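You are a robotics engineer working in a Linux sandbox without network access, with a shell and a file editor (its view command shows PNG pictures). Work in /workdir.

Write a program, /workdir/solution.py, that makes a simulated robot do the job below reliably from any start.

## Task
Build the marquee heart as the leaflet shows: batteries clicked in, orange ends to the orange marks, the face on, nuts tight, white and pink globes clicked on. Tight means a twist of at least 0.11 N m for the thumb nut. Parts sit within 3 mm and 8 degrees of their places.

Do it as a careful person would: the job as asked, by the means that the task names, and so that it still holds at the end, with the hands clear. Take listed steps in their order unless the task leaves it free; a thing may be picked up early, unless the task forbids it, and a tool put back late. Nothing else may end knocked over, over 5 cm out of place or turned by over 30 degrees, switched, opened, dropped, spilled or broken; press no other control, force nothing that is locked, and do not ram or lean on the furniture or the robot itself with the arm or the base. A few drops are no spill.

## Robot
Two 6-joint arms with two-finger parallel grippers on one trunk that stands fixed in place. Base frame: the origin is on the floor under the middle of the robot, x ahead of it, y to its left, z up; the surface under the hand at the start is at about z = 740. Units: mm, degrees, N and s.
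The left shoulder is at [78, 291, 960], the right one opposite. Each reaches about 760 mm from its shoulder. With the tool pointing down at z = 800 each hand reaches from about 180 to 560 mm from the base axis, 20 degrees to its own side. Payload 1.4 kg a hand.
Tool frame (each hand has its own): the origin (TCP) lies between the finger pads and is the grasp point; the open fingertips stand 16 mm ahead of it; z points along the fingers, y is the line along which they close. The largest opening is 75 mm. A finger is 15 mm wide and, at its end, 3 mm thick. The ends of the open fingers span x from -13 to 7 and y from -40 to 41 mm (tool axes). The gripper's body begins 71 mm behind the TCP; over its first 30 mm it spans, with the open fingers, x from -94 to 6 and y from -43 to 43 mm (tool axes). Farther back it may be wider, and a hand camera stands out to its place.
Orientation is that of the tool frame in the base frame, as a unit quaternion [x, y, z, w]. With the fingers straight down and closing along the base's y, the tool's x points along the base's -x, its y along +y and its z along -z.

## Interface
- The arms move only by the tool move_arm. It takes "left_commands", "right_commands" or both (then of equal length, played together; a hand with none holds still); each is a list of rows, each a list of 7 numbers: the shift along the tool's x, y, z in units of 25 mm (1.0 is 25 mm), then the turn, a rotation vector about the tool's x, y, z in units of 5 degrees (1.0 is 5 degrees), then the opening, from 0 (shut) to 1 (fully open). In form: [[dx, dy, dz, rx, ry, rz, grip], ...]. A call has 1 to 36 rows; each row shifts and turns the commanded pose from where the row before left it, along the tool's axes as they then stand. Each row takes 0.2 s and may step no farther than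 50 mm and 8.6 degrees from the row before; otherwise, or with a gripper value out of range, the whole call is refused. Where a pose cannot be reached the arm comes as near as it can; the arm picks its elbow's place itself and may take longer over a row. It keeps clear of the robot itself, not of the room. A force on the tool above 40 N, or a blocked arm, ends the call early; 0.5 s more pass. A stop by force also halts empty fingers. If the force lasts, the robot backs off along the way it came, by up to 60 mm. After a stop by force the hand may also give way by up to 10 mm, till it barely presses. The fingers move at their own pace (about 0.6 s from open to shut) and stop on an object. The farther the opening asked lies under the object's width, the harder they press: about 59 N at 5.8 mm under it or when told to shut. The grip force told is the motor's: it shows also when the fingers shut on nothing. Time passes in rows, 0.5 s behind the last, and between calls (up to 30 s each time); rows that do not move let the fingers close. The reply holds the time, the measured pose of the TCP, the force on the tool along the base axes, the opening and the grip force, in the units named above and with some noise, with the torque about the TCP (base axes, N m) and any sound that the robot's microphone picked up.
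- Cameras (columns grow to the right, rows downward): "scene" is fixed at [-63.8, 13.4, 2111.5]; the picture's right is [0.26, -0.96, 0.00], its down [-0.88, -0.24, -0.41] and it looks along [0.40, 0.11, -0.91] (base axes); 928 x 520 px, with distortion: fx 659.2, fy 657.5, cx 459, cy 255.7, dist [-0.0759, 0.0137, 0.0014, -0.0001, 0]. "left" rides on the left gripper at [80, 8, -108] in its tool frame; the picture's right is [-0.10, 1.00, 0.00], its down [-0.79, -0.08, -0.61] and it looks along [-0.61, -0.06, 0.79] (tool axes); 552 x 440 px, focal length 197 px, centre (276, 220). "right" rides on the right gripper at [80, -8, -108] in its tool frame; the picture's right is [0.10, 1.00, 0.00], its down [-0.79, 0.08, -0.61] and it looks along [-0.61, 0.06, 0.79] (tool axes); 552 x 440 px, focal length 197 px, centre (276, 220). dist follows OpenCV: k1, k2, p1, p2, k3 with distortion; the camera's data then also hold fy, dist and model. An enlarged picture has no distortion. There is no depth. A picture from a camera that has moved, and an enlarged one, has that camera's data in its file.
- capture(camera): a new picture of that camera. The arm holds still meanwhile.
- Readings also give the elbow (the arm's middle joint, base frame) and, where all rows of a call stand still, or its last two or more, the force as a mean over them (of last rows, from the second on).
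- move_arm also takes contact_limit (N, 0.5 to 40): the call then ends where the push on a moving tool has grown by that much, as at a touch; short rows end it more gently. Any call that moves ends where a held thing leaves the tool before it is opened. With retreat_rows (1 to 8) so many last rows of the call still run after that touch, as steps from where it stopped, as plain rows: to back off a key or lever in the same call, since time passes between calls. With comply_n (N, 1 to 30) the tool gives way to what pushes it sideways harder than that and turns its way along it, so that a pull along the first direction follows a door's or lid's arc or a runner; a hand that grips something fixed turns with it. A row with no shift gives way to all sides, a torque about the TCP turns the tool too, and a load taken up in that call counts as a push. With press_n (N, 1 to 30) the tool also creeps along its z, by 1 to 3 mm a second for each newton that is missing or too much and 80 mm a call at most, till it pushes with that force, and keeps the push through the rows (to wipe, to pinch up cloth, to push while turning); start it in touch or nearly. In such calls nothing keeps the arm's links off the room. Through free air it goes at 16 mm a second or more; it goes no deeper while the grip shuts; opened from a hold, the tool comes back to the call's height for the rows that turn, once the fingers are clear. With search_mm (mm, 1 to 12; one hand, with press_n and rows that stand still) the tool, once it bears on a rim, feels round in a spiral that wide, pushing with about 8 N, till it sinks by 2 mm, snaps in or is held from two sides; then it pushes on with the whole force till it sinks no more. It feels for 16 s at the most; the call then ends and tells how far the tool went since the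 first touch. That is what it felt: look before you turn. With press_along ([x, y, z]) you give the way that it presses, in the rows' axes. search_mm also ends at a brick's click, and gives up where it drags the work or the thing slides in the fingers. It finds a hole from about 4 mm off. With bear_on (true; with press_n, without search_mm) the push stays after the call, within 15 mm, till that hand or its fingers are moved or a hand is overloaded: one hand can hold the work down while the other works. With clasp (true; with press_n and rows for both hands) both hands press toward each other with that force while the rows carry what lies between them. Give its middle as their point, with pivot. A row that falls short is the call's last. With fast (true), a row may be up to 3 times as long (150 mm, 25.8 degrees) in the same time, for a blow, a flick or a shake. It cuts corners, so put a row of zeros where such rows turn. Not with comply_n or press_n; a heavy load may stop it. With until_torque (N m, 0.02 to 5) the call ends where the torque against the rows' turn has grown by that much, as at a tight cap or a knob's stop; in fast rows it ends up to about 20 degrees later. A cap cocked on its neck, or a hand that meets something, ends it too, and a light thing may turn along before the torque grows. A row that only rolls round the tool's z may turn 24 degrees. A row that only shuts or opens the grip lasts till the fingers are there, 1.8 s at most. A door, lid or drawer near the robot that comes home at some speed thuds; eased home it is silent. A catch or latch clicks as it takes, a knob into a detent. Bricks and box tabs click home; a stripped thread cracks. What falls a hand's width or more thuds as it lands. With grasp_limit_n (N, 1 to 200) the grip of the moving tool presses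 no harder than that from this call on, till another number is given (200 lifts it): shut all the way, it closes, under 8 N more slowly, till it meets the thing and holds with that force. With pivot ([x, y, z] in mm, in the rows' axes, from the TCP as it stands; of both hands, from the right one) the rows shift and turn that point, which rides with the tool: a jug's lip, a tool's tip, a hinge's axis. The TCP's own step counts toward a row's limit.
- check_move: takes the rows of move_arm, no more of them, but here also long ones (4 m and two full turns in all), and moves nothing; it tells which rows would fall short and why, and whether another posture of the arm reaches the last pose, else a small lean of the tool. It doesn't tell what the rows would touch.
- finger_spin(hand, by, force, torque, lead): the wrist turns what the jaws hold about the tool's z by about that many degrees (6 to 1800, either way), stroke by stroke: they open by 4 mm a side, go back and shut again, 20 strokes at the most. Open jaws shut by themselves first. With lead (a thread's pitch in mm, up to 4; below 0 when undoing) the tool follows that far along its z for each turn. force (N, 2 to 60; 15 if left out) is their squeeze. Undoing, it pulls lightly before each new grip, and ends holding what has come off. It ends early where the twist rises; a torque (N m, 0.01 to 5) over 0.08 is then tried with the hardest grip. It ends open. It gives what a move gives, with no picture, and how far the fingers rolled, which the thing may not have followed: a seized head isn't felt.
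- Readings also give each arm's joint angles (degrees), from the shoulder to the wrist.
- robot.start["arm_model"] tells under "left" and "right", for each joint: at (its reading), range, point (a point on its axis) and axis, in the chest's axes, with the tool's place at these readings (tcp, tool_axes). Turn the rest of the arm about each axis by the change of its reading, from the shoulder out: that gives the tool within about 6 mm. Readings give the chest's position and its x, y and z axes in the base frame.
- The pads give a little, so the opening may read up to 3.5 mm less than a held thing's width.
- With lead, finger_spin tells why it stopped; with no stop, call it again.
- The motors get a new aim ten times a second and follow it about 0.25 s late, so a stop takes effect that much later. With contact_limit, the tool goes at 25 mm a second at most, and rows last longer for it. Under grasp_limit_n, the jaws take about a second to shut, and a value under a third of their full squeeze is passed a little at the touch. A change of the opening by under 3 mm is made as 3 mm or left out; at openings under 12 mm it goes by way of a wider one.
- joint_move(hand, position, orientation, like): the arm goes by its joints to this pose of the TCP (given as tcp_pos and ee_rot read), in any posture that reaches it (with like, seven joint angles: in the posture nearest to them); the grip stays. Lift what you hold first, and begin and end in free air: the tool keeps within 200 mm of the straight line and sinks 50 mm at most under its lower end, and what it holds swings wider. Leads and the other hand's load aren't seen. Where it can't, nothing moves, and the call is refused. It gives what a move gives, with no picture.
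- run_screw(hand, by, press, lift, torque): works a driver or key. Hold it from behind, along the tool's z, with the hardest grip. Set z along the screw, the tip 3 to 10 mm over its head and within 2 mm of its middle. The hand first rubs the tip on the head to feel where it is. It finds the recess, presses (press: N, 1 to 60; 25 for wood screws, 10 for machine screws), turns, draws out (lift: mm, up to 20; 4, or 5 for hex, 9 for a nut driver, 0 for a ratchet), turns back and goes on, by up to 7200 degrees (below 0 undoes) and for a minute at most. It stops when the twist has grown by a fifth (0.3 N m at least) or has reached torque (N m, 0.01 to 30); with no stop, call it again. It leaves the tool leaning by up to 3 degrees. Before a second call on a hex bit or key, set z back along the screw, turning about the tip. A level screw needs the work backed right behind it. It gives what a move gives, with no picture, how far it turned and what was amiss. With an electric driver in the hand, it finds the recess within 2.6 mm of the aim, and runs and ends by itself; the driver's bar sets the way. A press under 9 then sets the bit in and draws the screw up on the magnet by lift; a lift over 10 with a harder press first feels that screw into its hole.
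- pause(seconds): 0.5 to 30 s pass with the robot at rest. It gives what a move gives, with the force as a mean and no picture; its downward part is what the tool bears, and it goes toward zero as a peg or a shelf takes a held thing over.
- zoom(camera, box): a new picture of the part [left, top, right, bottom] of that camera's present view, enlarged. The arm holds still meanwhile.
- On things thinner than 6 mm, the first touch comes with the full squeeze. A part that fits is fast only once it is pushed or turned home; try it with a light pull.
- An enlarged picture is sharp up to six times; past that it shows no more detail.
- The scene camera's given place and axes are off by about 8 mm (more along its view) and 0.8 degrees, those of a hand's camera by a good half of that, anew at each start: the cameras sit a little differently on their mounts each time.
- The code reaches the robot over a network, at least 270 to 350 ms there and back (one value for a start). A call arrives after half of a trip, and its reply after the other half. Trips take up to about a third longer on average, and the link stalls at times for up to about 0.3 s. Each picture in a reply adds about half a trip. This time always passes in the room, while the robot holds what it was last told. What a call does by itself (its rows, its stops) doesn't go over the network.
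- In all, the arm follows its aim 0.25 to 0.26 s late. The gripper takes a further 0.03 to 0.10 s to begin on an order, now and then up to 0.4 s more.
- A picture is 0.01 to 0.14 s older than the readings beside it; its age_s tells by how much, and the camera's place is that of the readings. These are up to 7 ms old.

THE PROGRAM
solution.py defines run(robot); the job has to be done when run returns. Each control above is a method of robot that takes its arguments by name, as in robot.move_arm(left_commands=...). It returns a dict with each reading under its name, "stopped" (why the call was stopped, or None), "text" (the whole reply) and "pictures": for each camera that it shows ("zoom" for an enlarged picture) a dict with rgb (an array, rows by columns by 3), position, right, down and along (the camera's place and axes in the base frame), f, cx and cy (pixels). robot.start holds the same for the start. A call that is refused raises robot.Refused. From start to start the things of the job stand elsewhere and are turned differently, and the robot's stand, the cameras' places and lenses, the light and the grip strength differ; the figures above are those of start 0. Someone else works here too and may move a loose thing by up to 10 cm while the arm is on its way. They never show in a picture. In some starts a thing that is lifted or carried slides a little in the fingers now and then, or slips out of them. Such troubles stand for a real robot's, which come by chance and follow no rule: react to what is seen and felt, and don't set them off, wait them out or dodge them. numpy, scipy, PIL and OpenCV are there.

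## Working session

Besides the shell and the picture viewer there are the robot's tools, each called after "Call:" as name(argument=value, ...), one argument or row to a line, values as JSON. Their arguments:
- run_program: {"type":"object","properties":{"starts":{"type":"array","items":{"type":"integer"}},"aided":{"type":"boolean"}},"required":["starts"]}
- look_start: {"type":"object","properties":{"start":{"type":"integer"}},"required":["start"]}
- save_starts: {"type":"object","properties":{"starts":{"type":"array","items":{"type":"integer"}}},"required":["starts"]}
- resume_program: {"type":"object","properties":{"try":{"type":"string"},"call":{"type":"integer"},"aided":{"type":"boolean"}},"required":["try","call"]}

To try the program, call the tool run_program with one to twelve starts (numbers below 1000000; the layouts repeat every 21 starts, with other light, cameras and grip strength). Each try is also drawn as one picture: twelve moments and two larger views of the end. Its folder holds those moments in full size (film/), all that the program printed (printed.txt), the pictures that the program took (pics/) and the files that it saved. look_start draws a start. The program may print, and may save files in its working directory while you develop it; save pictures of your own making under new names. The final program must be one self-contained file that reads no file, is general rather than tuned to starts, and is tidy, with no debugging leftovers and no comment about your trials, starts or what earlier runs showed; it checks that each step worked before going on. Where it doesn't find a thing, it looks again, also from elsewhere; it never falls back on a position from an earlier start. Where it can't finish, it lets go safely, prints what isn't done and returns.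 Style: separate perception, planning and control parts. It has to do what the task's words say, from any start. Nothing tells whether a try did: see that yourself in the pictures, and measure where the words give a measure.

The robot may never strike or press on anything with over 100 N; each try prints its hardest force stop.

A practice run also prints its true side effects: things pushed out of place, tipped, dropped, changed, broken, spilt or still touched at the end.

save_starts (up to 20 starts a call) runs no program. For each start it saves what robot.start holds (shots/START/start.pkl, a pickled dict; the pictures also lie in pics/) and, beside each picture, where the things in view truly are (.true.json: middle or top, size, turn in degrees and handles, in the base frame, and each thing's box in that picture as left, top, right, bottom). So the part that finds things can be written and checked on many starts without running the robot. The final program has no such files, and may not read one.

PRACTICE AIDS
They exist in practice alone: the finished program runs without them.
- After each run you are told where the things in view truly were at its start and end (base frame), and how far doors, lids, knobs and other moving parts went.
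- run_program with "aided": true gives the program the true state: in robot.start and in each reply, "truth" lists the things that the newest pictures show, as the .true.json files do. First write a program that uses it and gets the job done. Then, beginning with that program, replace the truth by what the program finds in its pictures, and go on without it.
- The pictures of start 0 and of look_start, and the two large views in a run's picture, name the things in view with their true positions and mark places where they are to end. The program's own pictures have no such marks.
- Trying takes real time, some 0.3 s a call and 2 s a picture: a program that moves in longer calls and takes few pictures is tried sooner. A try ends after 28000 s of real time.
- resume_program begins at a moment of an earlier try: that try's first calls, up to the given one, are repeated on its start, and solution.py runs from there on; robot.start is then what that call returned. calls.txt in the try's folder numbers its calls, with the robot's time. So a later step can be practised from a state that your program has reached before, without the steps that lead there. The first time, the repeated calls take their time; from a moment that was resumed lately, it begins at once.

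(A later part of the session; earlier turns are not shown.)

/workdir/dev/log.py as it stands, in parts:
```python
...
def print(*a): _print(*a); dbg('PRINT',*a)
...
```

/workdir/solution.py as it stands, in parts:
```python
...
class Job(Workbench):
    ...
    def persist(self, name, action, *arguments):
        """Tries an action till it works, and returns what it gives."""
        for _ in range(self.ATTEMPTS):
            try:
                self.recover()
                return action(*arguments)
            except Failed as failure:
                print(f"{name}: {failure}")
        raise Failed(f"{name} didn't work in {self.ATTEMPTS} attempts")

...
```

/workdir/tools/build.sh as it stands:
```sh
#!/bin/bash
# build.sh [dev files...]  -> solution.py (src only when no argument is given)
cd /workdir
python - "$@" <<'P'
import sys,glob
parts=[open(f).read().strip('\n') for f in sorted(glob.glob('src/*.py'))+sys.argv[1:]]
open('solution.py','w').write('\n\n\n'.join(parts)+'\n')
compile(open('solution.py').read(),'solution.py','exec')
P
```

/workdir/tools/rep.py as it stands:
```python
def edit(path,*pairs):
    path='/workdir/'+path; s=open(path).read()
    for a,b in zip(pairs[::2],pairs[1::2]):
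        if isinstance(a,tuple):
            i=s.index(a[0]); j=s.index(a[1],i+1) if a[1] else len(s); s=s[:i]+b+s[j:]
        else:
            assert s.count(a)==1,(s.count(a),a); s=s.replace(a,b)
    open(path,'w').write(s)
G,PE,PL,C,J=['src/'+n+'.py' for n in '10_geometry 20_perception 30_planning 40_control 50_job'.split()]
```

```bash
cd /workdir && cat src/30_planning.py
```

```text
# ======================================================================================
# Planning
# ======================================================================================

STROKE_STEP, STROKE_GAP = 8, 34  # when a nut is turned: degrees from pose to pose, the opening on the way back


class Failed(Exception):
    """A step can't be done the way it was tried."""


@cache
def hand_points(opening):
    """Points all over the hand, closest together at the fingertips."""
    camera = carry(frame(about(Y, -37.6 * DEG), (80, 0, -108)), block((-12, 12), (-22, 22), (2, -24)))
    solids = hand_solids(opening) + [camera, block((-98, -70), (-47, 47), (-58, -119)),
                                     block((-84, -4), (-40, 40), (-150, -200))]
    points = []
    for solid in solids:
        spacing = 2.5 if solid[:, 2].max() > 0 else 7 if solid[:, 2].max() > -20 else 16
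        shares = np.linspace(0, 1, 16)[:, None, None, None]
        cloud = (solid + shares * (solid[:, None] - solid)).reshape(-1, 3)
        points += [solid, cloud[np.unique(np.round(cloud / spacing), axis=0, return_index=True)[1]]]
    return np.concatenate(points)


class Relief:
    """The height of all that stands on the table, for keeping the hand clear of it."""

    MARGINS = (1, 2, 3, 5, 8, 12, 18)

    def __init__(self, ground, solids):
        heights = np.zeros(GRID_SHAPE, np.uint8)
        for solid in sorted(solids, key=lambda corners: corners[:, 2].max()):
            cells = np.round(8 * (solid[:, :2] - GRID_ORIGIN)[:, ::-1]).astype(np.int32)
            cv2.fillConvexPoly(heights, cv2.convexHull(cells), round(solid[:, 2].max() - TABLE), shift=3)
        self.heights = heights = np.maximum(heights, ground)
        self.layers = []
        for step in np.diff((0,) + self.MARGINS):
            disc = cv2.getStructuringElement(cv2.MORPH_ELLIPSE, (2 * step + 1,) * 2)
            heights = cv2.add(cv2.dilate(heights, disc), int(step))
            self.layers.append(heights.ravel())

    def clearance(self, poses, points):
        """For each pose, the widest of the margins that its points keep (0 if none)."""
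        result = []
        for some in np.array_split(poses, len(poses) // 200 + 1):
            placed = carry(some, points)
            cells = np.round(placed[..., :2] - GRID_ORIGIN).astype(int)
            cells = np.ravel_multi_index((cells[..., 0], cells[..., 1]), GRID_SHAPE, mode="clip")
            above = np.minimum(placed[..., 2] - TABLE, WALL - 1)
            result.append(sum((above >= layer[cells]).all(-1) for layer in self.layers))
        return np.take((0,) + self.MARGINS, np.concatenate(result))

    def headroom(self, poses, points):
        """For each pose, how high its points are over whatever is under or just beside them."""
        placed = carry(poses, points)
        return (placed[..., 2] - TABLE - on_map(self.layers[4], placed)).min(-1) + self.MARGINS[4]

    def hides(self, point, eyes):
        """For each eye, whether something stands in or close beside its line of sight to a point."""
        rays = point + unit(eyes - point)[..., None, :] * np.arange(14, 120, 3)[:, None]
        return (rays[..., 2] - TABLE < on_map(self.layers[4], rays)).any(-1)


def tool_turns(tilts, directions=12, headings=24):
    """Orientations of the tool: all headings, leant over by these degrees in all directions."""
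    leans = np.concatenate([at_height(circle(directions if tilt else 1), 0) * tilt * DEG for tilt in tilts])
    spins = about(Z, np.arange(headings) * 2 * np.pi / headings) @ TOOL_DOWN
    return (turn(leans)[:, None] @ spins).reshape(-1, 3, 3)


def anchored(rotations, point, place):
    """The poses with these rotations that bring a point of the tool to this place."""
    return frame(rotations, place - rotations @ np.asarray(point, float))


def line(start, goal, step):
    """Poses from start to goal (without start), a step of so many mm apart."""
    twist = twist_between(start, goal)
    count = int(max(length(twist[:3]), 300 * length(twist[3:])) / step) + 1
    return nudged(start, np.arange(1, count + 1)[:, None] / count * twist)


def progress(path):
    """How far along a path each of its poses is, in mm or their like in turning."""
    twists = twist_between(path[:-1], path[1:])
    return np.r_[0, np.cumsum(np.maximum(length(twists[:, :3]), 300 * length(twists[:, 3:])))]


def paced(path, limits):
    """Picks one pose for each row of a move from a dense path, within limits (mm a row) and slowly at its ends."""
    gone = progress(path)
    steps = (limits + 0.3 * np.abs(gone[:, None] - gone)).min(1)
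    steps = np.minimum(steps, 7 + 0.9 * np.minimum(gone, gone[-1] - gone))
    rows = np.cumsum(np.diff(gone, prepend=0) / steps)
    marks = np.linspace(0, rows[-1], int(rows[-1]) + 2)[1:-1]
    return path[np.r_[np.searchsorted(rows, marks), -1]]


def direct_route(model, relief, points, start, goal):
    """A dense path of the tool, if there is one: up as far as needed, across in an arch, and down."""
    ends = model.solve(np.array([start, goal]))
    shares = np.linspace(0, 1, 3 + int(np.abs(ends[1] - ends[0]).sum() / (1.5 * DEG)))[:, None]
    swung = model.forward(ends[0] + shares * (ends[1] - ends[0]))
    straight = frame(rot(swung), pos(start) + shares * (pos(goal) - pos(start)))
    bowed = shifted(straight, 90 * np.sin(np.pi * shares) * X)
    leeway_at_ends = min(model.leeway(start), model.leeway(goal))
    demands = ((12, 2, 20, slice(None)), (3, 0, 20, slice(None)), (1, 0, 140, slice(6, -4)))
    for (margin, leeway, lowest, where), across in product(demands, (straight, swung, bowed)):
        gone = progress(across)
        for height in range(lowest, 270, 8):
            raised = frame(rot(across), np.maximum(pos(across), (-np.inf, -np.inf, TABLE + height)))
            if (relief.clearance(raised, points)[where] >= margin).all():
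                for rise in (45, 30, 15, 0):
                    arch = shifted(raised, np.minimum(gone, gone[-1] - gone).clip(max=rise)[:, None] * Z)
                    path = np.concatenate([[start], line(start, arch[0], 3), arch, line(arch[-1], goal, 3)])
                    if model.leeway(path).min() >= min(leeway_at_ends - 1, leeway):
                        return path
    return None


def route(model, relief, points, start, goal, fastest):
    """Poses from start to goal, one a row. The hand sags as it hurries, so it goes slowly where it flies low."""
    home = model.forward(model.home)
    for stops in ((start, goal), (start, home, goal)):
        legs = [direct_route(model, relief, points, *ends) for ends in zip(stops, stops[1:])]
        if all(leg is not None for leg in legs):
            return np.concatenate([paced(leg, (0.6 * relief.headroom(leg, points)).clip(9, fastest)) for leg in legs])
    raise Failed("there is no free way")


@dataclass
class Grip:
    """How a kind of thing is taken."""
    width: float  # of the thing between the fingers
    forces: tuple  # with which the fingers shut, one after the other
    holds: np.ndarray  # its poses in the tool frame
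    costs: np.ndarray  # of each hold
    gaps: np.ndarray  # for each hold, how far the fingers open to get round the thing
    spins: int = 72  # how many turns about its own axis are tried
    cant: float = 3 * DEG  # how far the line between the fingers may be off the level
    last_costs: np.ndarray = 0.0  # of each hold for seating the thing


def leaning(degrees):
    """Turns of a thing in the tool frame: upright under an upright tool, then leant about the tool's y."""
    return about(Y, np.asarray(degrees) * DEG) @ TOOL_DOWN


def make_grips():
    lean, skew = np.array(list(product(np.arange(-142.5, 143, 7.5), range(-75, 76, 15))) + [(0, -90), (0, 90)]).T
    endways = np.sign(skew) * (abs(skew) > 50)
    globe = Grip(2 * BALL, (25,), frame(leaning(lean) @ about(X, skew * DEG), (-1, 0, 8.5) - np.outer(endways, 4 * Y)),
                 np.interp(abs(skew), (0, 15, 30, 45, 90), (0, 0.1, 0.5, 2, 1)), np.where(abs(skew) > 20, 46, 35),
                 last_costs=3 * np.maximum(axis_of(frame(leaning(lean)))[:, 0] + 0.15, 0))

    def by_fingertips(lean, depth):
        """Holds in which the fingers' lowest corner is at a depth under the thing's origin."""
        angle = np.minimum(np.abs(lean), 45) * DEG
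        rise = 5 * np.cos(angle) + 5.5 * np.sin(angle) - depth
        return frame(leaning(lean), (0, 0, 11)) @ frame(position=-np.outer(rise, Z))

    lean, toward_hub = np.array(list(product(np.arange(-180, 180, 7.5), (0, 4.5)))).T
    holds = frame(leaning(lean), (0, 0, 10.5)) @ frame(position=toward_hub[:, None] * Z)
    nut = Grip(2 * NUT_RADIUS, (25,), holds, toward_hub / 2, np.full(len(holds), 31), last_costs=toward_hub)

    lean = np.arange(-30, 31, 7.5)
    between_clips = by_fingertips(lean, 3.5) @ frame(position=np.outer(2.2 - 0.085 * lean, X))
    holds = np.concatenate([between_clips @ frame(about(Y, way * np.pi / 2)) for way in (-1, 1)])
    battery = Grip(2 * CELL_RADIUS, (5, 45), holds, np.zeros(len(holds)), np.full(len(holds), 23), cant=21 * DEG,
                   last_costs=np.tile(np.maximum(-lean, 0) / 6, 2))

    points, normals = along_polygon(inset(OUTLINE, FACE_WALL / 2), 14)
    arms = points - (0, 14)
    twisting = np.abs(arms[:, 0] * normals[:, 1] - arms[:, 1] * normals[:, 0])
    costs = twisting / 40 + (points[:, 1] > -10) + length(arms) / 100
    usable = (twisting < 42) & (np.abs(points[:, 0]) > 22)
    walls = frame(about(Z, np.arctan2(-normals[:, 0], normals[:, 1])), at_height(points, FACE_HEIGHT))[usable]
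    pinches = by_fingertips(np.arange(-30, 31, 10), 11)
    holds = np.concatenate([pinch @ frame(about(Z, half)) @ inverse(walls) for pinch in pinches for half in (0, np.pi)])
    face = Grip(FACE_WALL, (200,), holds, np.resize(costs[usable], len(holds)), np.full(len(holds), 15), 1, 25 * DEG)
    return {"white globe": globe, "pink globe": globe, "nut": nut, "battery": battery, "face": face}


GRIPS = make_grips()


def way_out(tools):
    """The direction nearest to upward in which the open fingers slide off a thing."""
    across = tools[..., :3, 1]
    return unit(Z - across * across[..., 2:])


def ways_to_hold(grip, pose):
    """The tool poses that hold a thing at this pose from above, and the number of the hold of each."""
    spun = pose @ frame(about(Z, np.arange(grip.spins) * 2 * np.pi / grip.spins))
    up = spun[:, 2, :3] @ np.swapaxes(rot(grip.holds), 1, 2)
    hold, spin = np.nonzero((np.abs(up[..., 1]) < np.sin(grip.cant)) & (up[..., 2] < -0.5) & (up[..., 0] < 0.75))
    return spun[spin] @ inverse(grip.holds[hold]), hold


def strain(model, tools, care=1):
    """A cost for tool poses that grows with their tilt and, by the care needed, toward the limits of the arm."""
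    leeway = np.minimum(model.leeway(tools), model.leeway(shifted(tools, 50 * Z)) + 1)
    return np.where(leeway > 1.5, 4 * care / np.maximum(leeway, 1), np.inf) + 1.5 * (1 + tools[:, 2, 2])


def crowding(relief, tools, gaps):
    """A cost for tool poses that grows as the hand, opened by these gaps, comes near to anything."""
    costs = np.zeros(len(tools))
    for gap in set(gaps):
        points, these = hand_points(gap), gaps == gap
        tips = relief.clearance(tools[these], points[points[:, 2] > -12])
        rest = relief.clearance(tools[these], points[points[:, 2] <= -12])
        costs[these] = np.where((tips > 0) & (rest > 2), 1.5 / tips.clip(1) ** 2 + 3 / rest.clip(1), np.inf)
    return costs


def repetition(tools, misses):
    """A cost for tool poses that are turned much like one which has failed."""
    return sum(3 * (length(twist_between(tools, miss)[:, 3:]) < 25 * DEG) for miss in misses)


class Station:
    """A pose of a thing with, for each arm and hold, the best tool pose for having it there."""

    def __init__(self, models, grip, pose, surcharge=0.0, gap=FULL_OPENING, care=1, misses=()):
        self.grip, self.pose, self.checked = grip, pose, False
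        self.gaps = np.minimum(grip.gaps, gap)
        self.tools, self.holds = ways_to_hold(grip, pose)
        self.prices = np.array([strain(model, self.tools, care) for model in models]) + repetition(self.tools, misses)
        self.prices += (surcharge + np.zeros((len(models), len(grip.holds))))[:, self.holds]
        self.tabulate()

    def tabulate(self):
        self.costs = np.full((len(self.prices), len(self.grip.holds)), np.inf)
        for costs, prices in zip(self.costs, self.prices):
            np.minimum.at(costs, self.holds, prices)

    def check(self, relief):
        """Adds what the things around it cost."""
        live = np.isfinite(self.prices).any(0)
        self.prices[:, live] += crowding(relief, self.tools[live], self.gaps[self.holds[live]])
        self.checked = True
        self.tabulate()

    def tool(self, arm, hold):
        return self.tools[np.argmin(np.where(self.holds == hold, self.prices[arm], np.inf))]


@dataclass
class Transfer:
    """One arm takes a thing up and puts it down."""
    arm: int
    pick: np.ndarray  # tool poses
    place: np.ndarray
    gap: float
    target: np.ndarray  # the thing's pose at the end
    last: bool  # whether that is the goal


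def plan_transfer(relief, sources, rests, goal, last_legs):
    """The first transfer of the cheapest chain from a source, by way of any rests, to the goal, if there is one.

    last_legs tells from which poses a thing may be taken straight to the goal.
    """
    stations = sources + rests + [goal]
    direct = np.array([0 if last_legs(station.pose) else np.inf for station in stations])
    while True:
        costs = np.array([(station.costs + (1 + goal.grip.costs) / 2).ravel() for station in stations], np.float32)
        legs = np.array([(row + costs).min(1) for row in costs])
        legs[:, :len(sources)] = np.inf
        legs[:, -1] += direct
        remaining = np.r_[np.full(len(stations) - 1, np.inf), 0]
        for _ in range(5):
            remaining[:-1] = (legs + remaining)[:-1].min(1)
        chain = [np.argmin(remaining[:len(sources)])]
        if np.isinf(remaining[chain[0]]):
            return None
        while stations[chain[-1]] is not goal:
            chain.append(np.argmin(legs[chain[-1]] + remaining))
        unchecked = [stations[i] for i in chain if not stations[i].checked]
        if not unchecked:
            arm, hold = np.unravel_index(np.argmin(costs[chain[0]] + costs[chain[1]]), goal.costs.shape)
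            source, target = stations[chain[0]], stations[chain[1]]
            return Transfer(arm, source.tool(arm, hold), target.tool(arm, hold), source.gaps[hold], target.pose,
                            target is goal)
        for station in unchecked:
            station.check(relief)


def overhang(holds, margin):
    """For each hold of a globe, how much sooner than the ball its neck meets a finger that is wider by a margin."""
    neck = lathe(*product([NECK_RADIUS], np.linspace(-NECK_END, -10, 10)))
    x, y, z = np.moveaxis(carry(holds, neck), -1, 0)
    met = (z < 16 + margin) & (x < 6 + margin) & (x > finger_section(z)[0] - margin)
    return np.maximum(np.abs(y) * met - BALL, 0).max(-1)


def any_grips(models, relief, thing):
    """Tool poses of all kinds for taking a part, with the opening for each, and their costs for each arm."""
    grip, turns = GRIPS[thing.kind], tool_turns(range(0, 58, 2), 72, 45)
    endways = np.abs(turns[:, :, 1] @ thing.axis)
    steady = {"battery": endways < 0.2, "nut": (endways < 0.2) | (endways > 0.97)}.get(thing.kind, True)
    turns = turns[(np.abs(turns[:, 2, 1]) < 0.4) & steady]
    tools = np.concatenate([anchored(turns, point, thing.centre) for point in product((-3, 1), [0], (8.5, 11.5, 14))])
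    tools = tools[np.max([model.leeway(tools) for model in models], 0) > 1.5]
    tools = tools[relief.clearance(tools, hand_points(grip.gaps.min())[::20]) > 0]
    tools = np.random.default_rng(0).permutation(tools)[:5000]
    holds, gaps = inverse(tools) @ thing.pose, np.full(len(tools), grip.gaps.min())
    costs = np.interp(holds[:, 2, 3], (8.5, 11.5, 14), (0, 0.3, 3)) + 3 * np.abs(tools[:, 2, 1])
    if "globe" in thing.kind:
        least, most = overhang(holds, -2), overhang(holds, 1.5)
        tools = tools @ frame(position=np.outer(-np.sign(holds[:, 1, 2]) * (least + most) / 4, Y))
        gaps, costs = gaps + 9 * (most > 3), costs + 0.6 * (most - least) + 0.08 * most
    costs += crowding(relief, tools, gaps) + repetition(tools, thing.misses)
    return tools, gaps, np.array([costs + strain(model, tools) for model in models])


def plan_rescue(models, relief, thing, spots):
    """A transfer, in any hold that will do, that brings a part from where it is hard to get at into the open."""
    tools, gaps, costs = any_grips(models, relief, thing)
    if np.isfinite(costs).any():
        arm, best = np.unravel_index(np.argmin(costs), costs.shape)
        height = thing.centre[2] - np.concatenate(thing.solids)[:, 2].min()
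        targets = np.concatenate([frame(about(Z, np.arange(0, 360, 20) * DEG) @ rot(thing.pose), spot + height * Z)
                                  for spot, _ in spots])
        places = targets @ inverse(thing.pose) @ tools[best]
        costs = (strain(models[arm], places) + crowding(relief, places, np.full(len(places), gaps[best]))
                 + np.repeat([60 / room for _, room in spots], 18))
        if np.isfinite(costs).any():
            return Transfer(arm, tools[best], places[np.argmin(costs)], gaps[best], targets[np.argmin(costs)], False)
    return None


def free_spots(scene, relief, count=7):
    """Points on the table and the boards with room round them, each with the radius of that room."""
    uneven = (relief.heights != scene.level) | (cv2.morphologyEx(scene.level, cv2.MORPH_GRADIENT, np.ones((3, 3))) > 0)
    room = distance_from(uneven)[::4, ::4]
    x, y = np.moveaxis(GRID[::4, ::4], -1, 0)
    usable = (room > 17) & (x > scene.front + 55) & (x < 600) & (np.abs(y) < 480)
    merit = np.minimum(room, 60) + 0.3 * np.minimum(x - scene.front, 120) - 0.15 * np.abs(x - 400) - 0.1 * np.abs(y)
    found = []
    for lane in np.linspace(-390, 390, count):
        here = usable & (np.abs(y - lane) < 65)
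        for _ in range(2 if abs(lane) < 150 else 1):
            if here.any():
                best = np.unravel_index(np.argmax(np.where(here, merit, -np.inf)), here.shape)
                found.append((np.array([x[best], y[best], TABLE + scene.level[::4, ::4][best]]), room[best]))
                here &= np.hypot(x - x[best], y - y[best]) > 70
    return found


def resting_poses(kind, spots):
    """The poses in which a thing can be put down on its way, each with a cost."""
    poses = []
    for spot, room in spots:
        cost = 4 / room
        if kind == "nut":
            poses.append((frame(position=spot + HUB_END * Z), cost))
        if "globe" in kind:
            poses.append((frame(position=spot + NECK_END * Z), cost))
        if kind != "face" and room > 38:
            height = GRIPS[kind].width / 2
            poses += [(frame_along(axis, spot + height * Z), cost + 0.3) for axis in at_height(circle(12), 0)]
    return poses


def starting_poses(thing):
    """The poses by which a thing may be taken. A nut or a globe that is stood up may fall the last of the way."""
    if thing.kind in ("battery", "face") or thing.axis[2] > 0.7:
        return [thing.pose]
    ways = circle(8) if thing.axis[2] < -0.9 else [unit(thing.axis[:2])]
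    tilt = angle_between(thing.axis, Z) - (20 if thing.kind == "nut" else 8) * DEG
    return [thing.pose] + [frame_along(at_height(way * np.sin(tilt), np.cos(tilt)), thing.centre) for way in ways]


def aligned(tool, hold, goal, point, share=1.0):
    """The tool pose nearest to this one that gives a held thing the goal's axis (or a share of the turn
    to it) and brings a point of the thing to where the goal has it."""
    correction = turn(share * turn_vector(swing(rot(tool) @ axis_of(hold), axis_of(goal))))
    return anchored(correction @ rot(tool), carry(hold, point), carry(goal, point))


def plan_stroke(models, relief, pose):
    """The arm and the clockwise run of tool poses that serve best to turn an upright nut at this pose."""
    grip, strokes = GRIPS["nut"], []
    spun = pose @ frame(about(Z, np.arange(0, -360, -STROKE_STEP) * DEG))
    for hold in grip.holds[(grip.holds[:, 2, 2] < -0.65) & (grip.costs == 0)]:
        tools = spun @ inverse(hold)
        near = crowding(relief, tools, np.full(len(tools), STROKE_GAP))
        for arm, model in enumerate(models):
            costs = strain(model, tools, 2) + near + 3 * (1 + hold[2, 2])
            for count in range(4, 21):
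                runs = (np.arange(len(tools))[:, None] + np.arange(count)) % len(tools)
                run = runs[np.argmin(costs[runs].mean(1))]
                strokes.append((costs[run].mean() + 12 / count, arm, tools[run]))
    cost, arm, tools = min(strokes, key=lambda stroke: stroke[0])
    if np.isinf(cost):
        raise Failed("no hand can turn it")
    return arm, tools


def viewpoints(model, relief, target, pixel_row, distances, margin=18):
    """Tool poses that have the target in the middle of a row of the picture, and their lines of sight."""
    sight = rot(model.mount) @ unit([0, pixel_row - 220, 197])
    turns = tool_turns((0, 10, 20, 30, 40, 50))
    poses = np.concatenate([anchored(turns, pos(model.mount) + far * sight, target) for far in distances])
    poses = poses[model.leeway(poses) > 5]
    poses = poses[relief.clearance(poses, hand_points(FULL_OPENING)) >= margin]
    return poses, rot(poses) @ sight


def survey_pose(model, relief, target):
    poses, sights = viewpoints(model, relief, target, 120, (330, 390))
    return poses[np.argmin(sights[:, 2] - 0.3 * poses[:, 1, 1] + poses[:, 2, 3] / 2000)]


def calibration_poses(model, relief, target, count):
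    """A round of viewpoints that differ as much as they can in all the joints."""
    poses, sights = viewpoints(model, relief, target + 18 * Z, 160, (230, 290, 370))
    poses = poses[(sights[:, 2] < -np.cos(48 * DEG)) & (poses[:, 2, 3] > TABLE + 95)]
    q = model.solve(poses) * (2, 2, 2, 1.5, 1.5, 0.7)
    chosen = [np.argmin(length(q - q.mean(0)))]
    while len(chosen) < count:
        chosen.append(np.argmax(length(q[:, None] - q[chosen]).min(1) - length(pos(poses) - target) / 300))
    for i in range(1, count):
        chosen[i:] = sorted(chosen[i:], key=lambda k: length(q[k] - q[chosen[i - 1]]))
    return poses[chosen]


def zoom_box(model, lens, tool, points, least=184):
    """The part of the hand camera's picture that holds these points."""
    seen = carry(inverse(tool @ model.mount), points)
    pixels = seen[:, :2] / np.maximum(seen[:, 2:], 1) * lens["f"] + (lens["cx"], lens["cy"])
    low, high = np.clip([pixels.min(0), pixels.max(0)], 0, PICTURE)
    size = PICTURE * np.clip(((high - low) / PICTURE).max(), least / PICTURE[0], 1)
    corner = np.clip((low + high - size) / 2, 0, PICTURE - size)
    return [round(v) for v in np.r_[corner, corner + size]]
```

```bash
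cd /workdir && python - <<'E'
import sys; sys.path.insert(0,'/workdir/tools')
from rep import *
edit(J,'''        except Failed as failure:
            print(f"Giving up: {failure}")
''','''        except Exception as failure:  # whatever it is, the hands still have to be cleared
            print(f"Giving up: {failure}")
''')
E
tools/build.sh && rm -rf /tmp/src_035 && cp -r src /tmp/src_035 && cp solution.py /tmp/solution_final1.py && md5sum solution.py && tail -14 solution.py
```

```text
ed06705f76f6ab53aa3a488c9f1eb734  solution.py
    def finish(self):
        """Puts back what is in the hand and takes the hand away."""
        self.persist("clearing the hands", self.park)


def run(robot):
    job = Job(robot)
    for stage in (job.build, job.finish):
        try:
            stage()
        except Exception as failure:  # whatever it is, the hands still have to be cleared
            print(f"Giving up: {failure}")
    undone = [step.name for step in job.steps if not step.done]
    print("Not done: " + ", ".join(undone) if undone else "The heart is built.")
```

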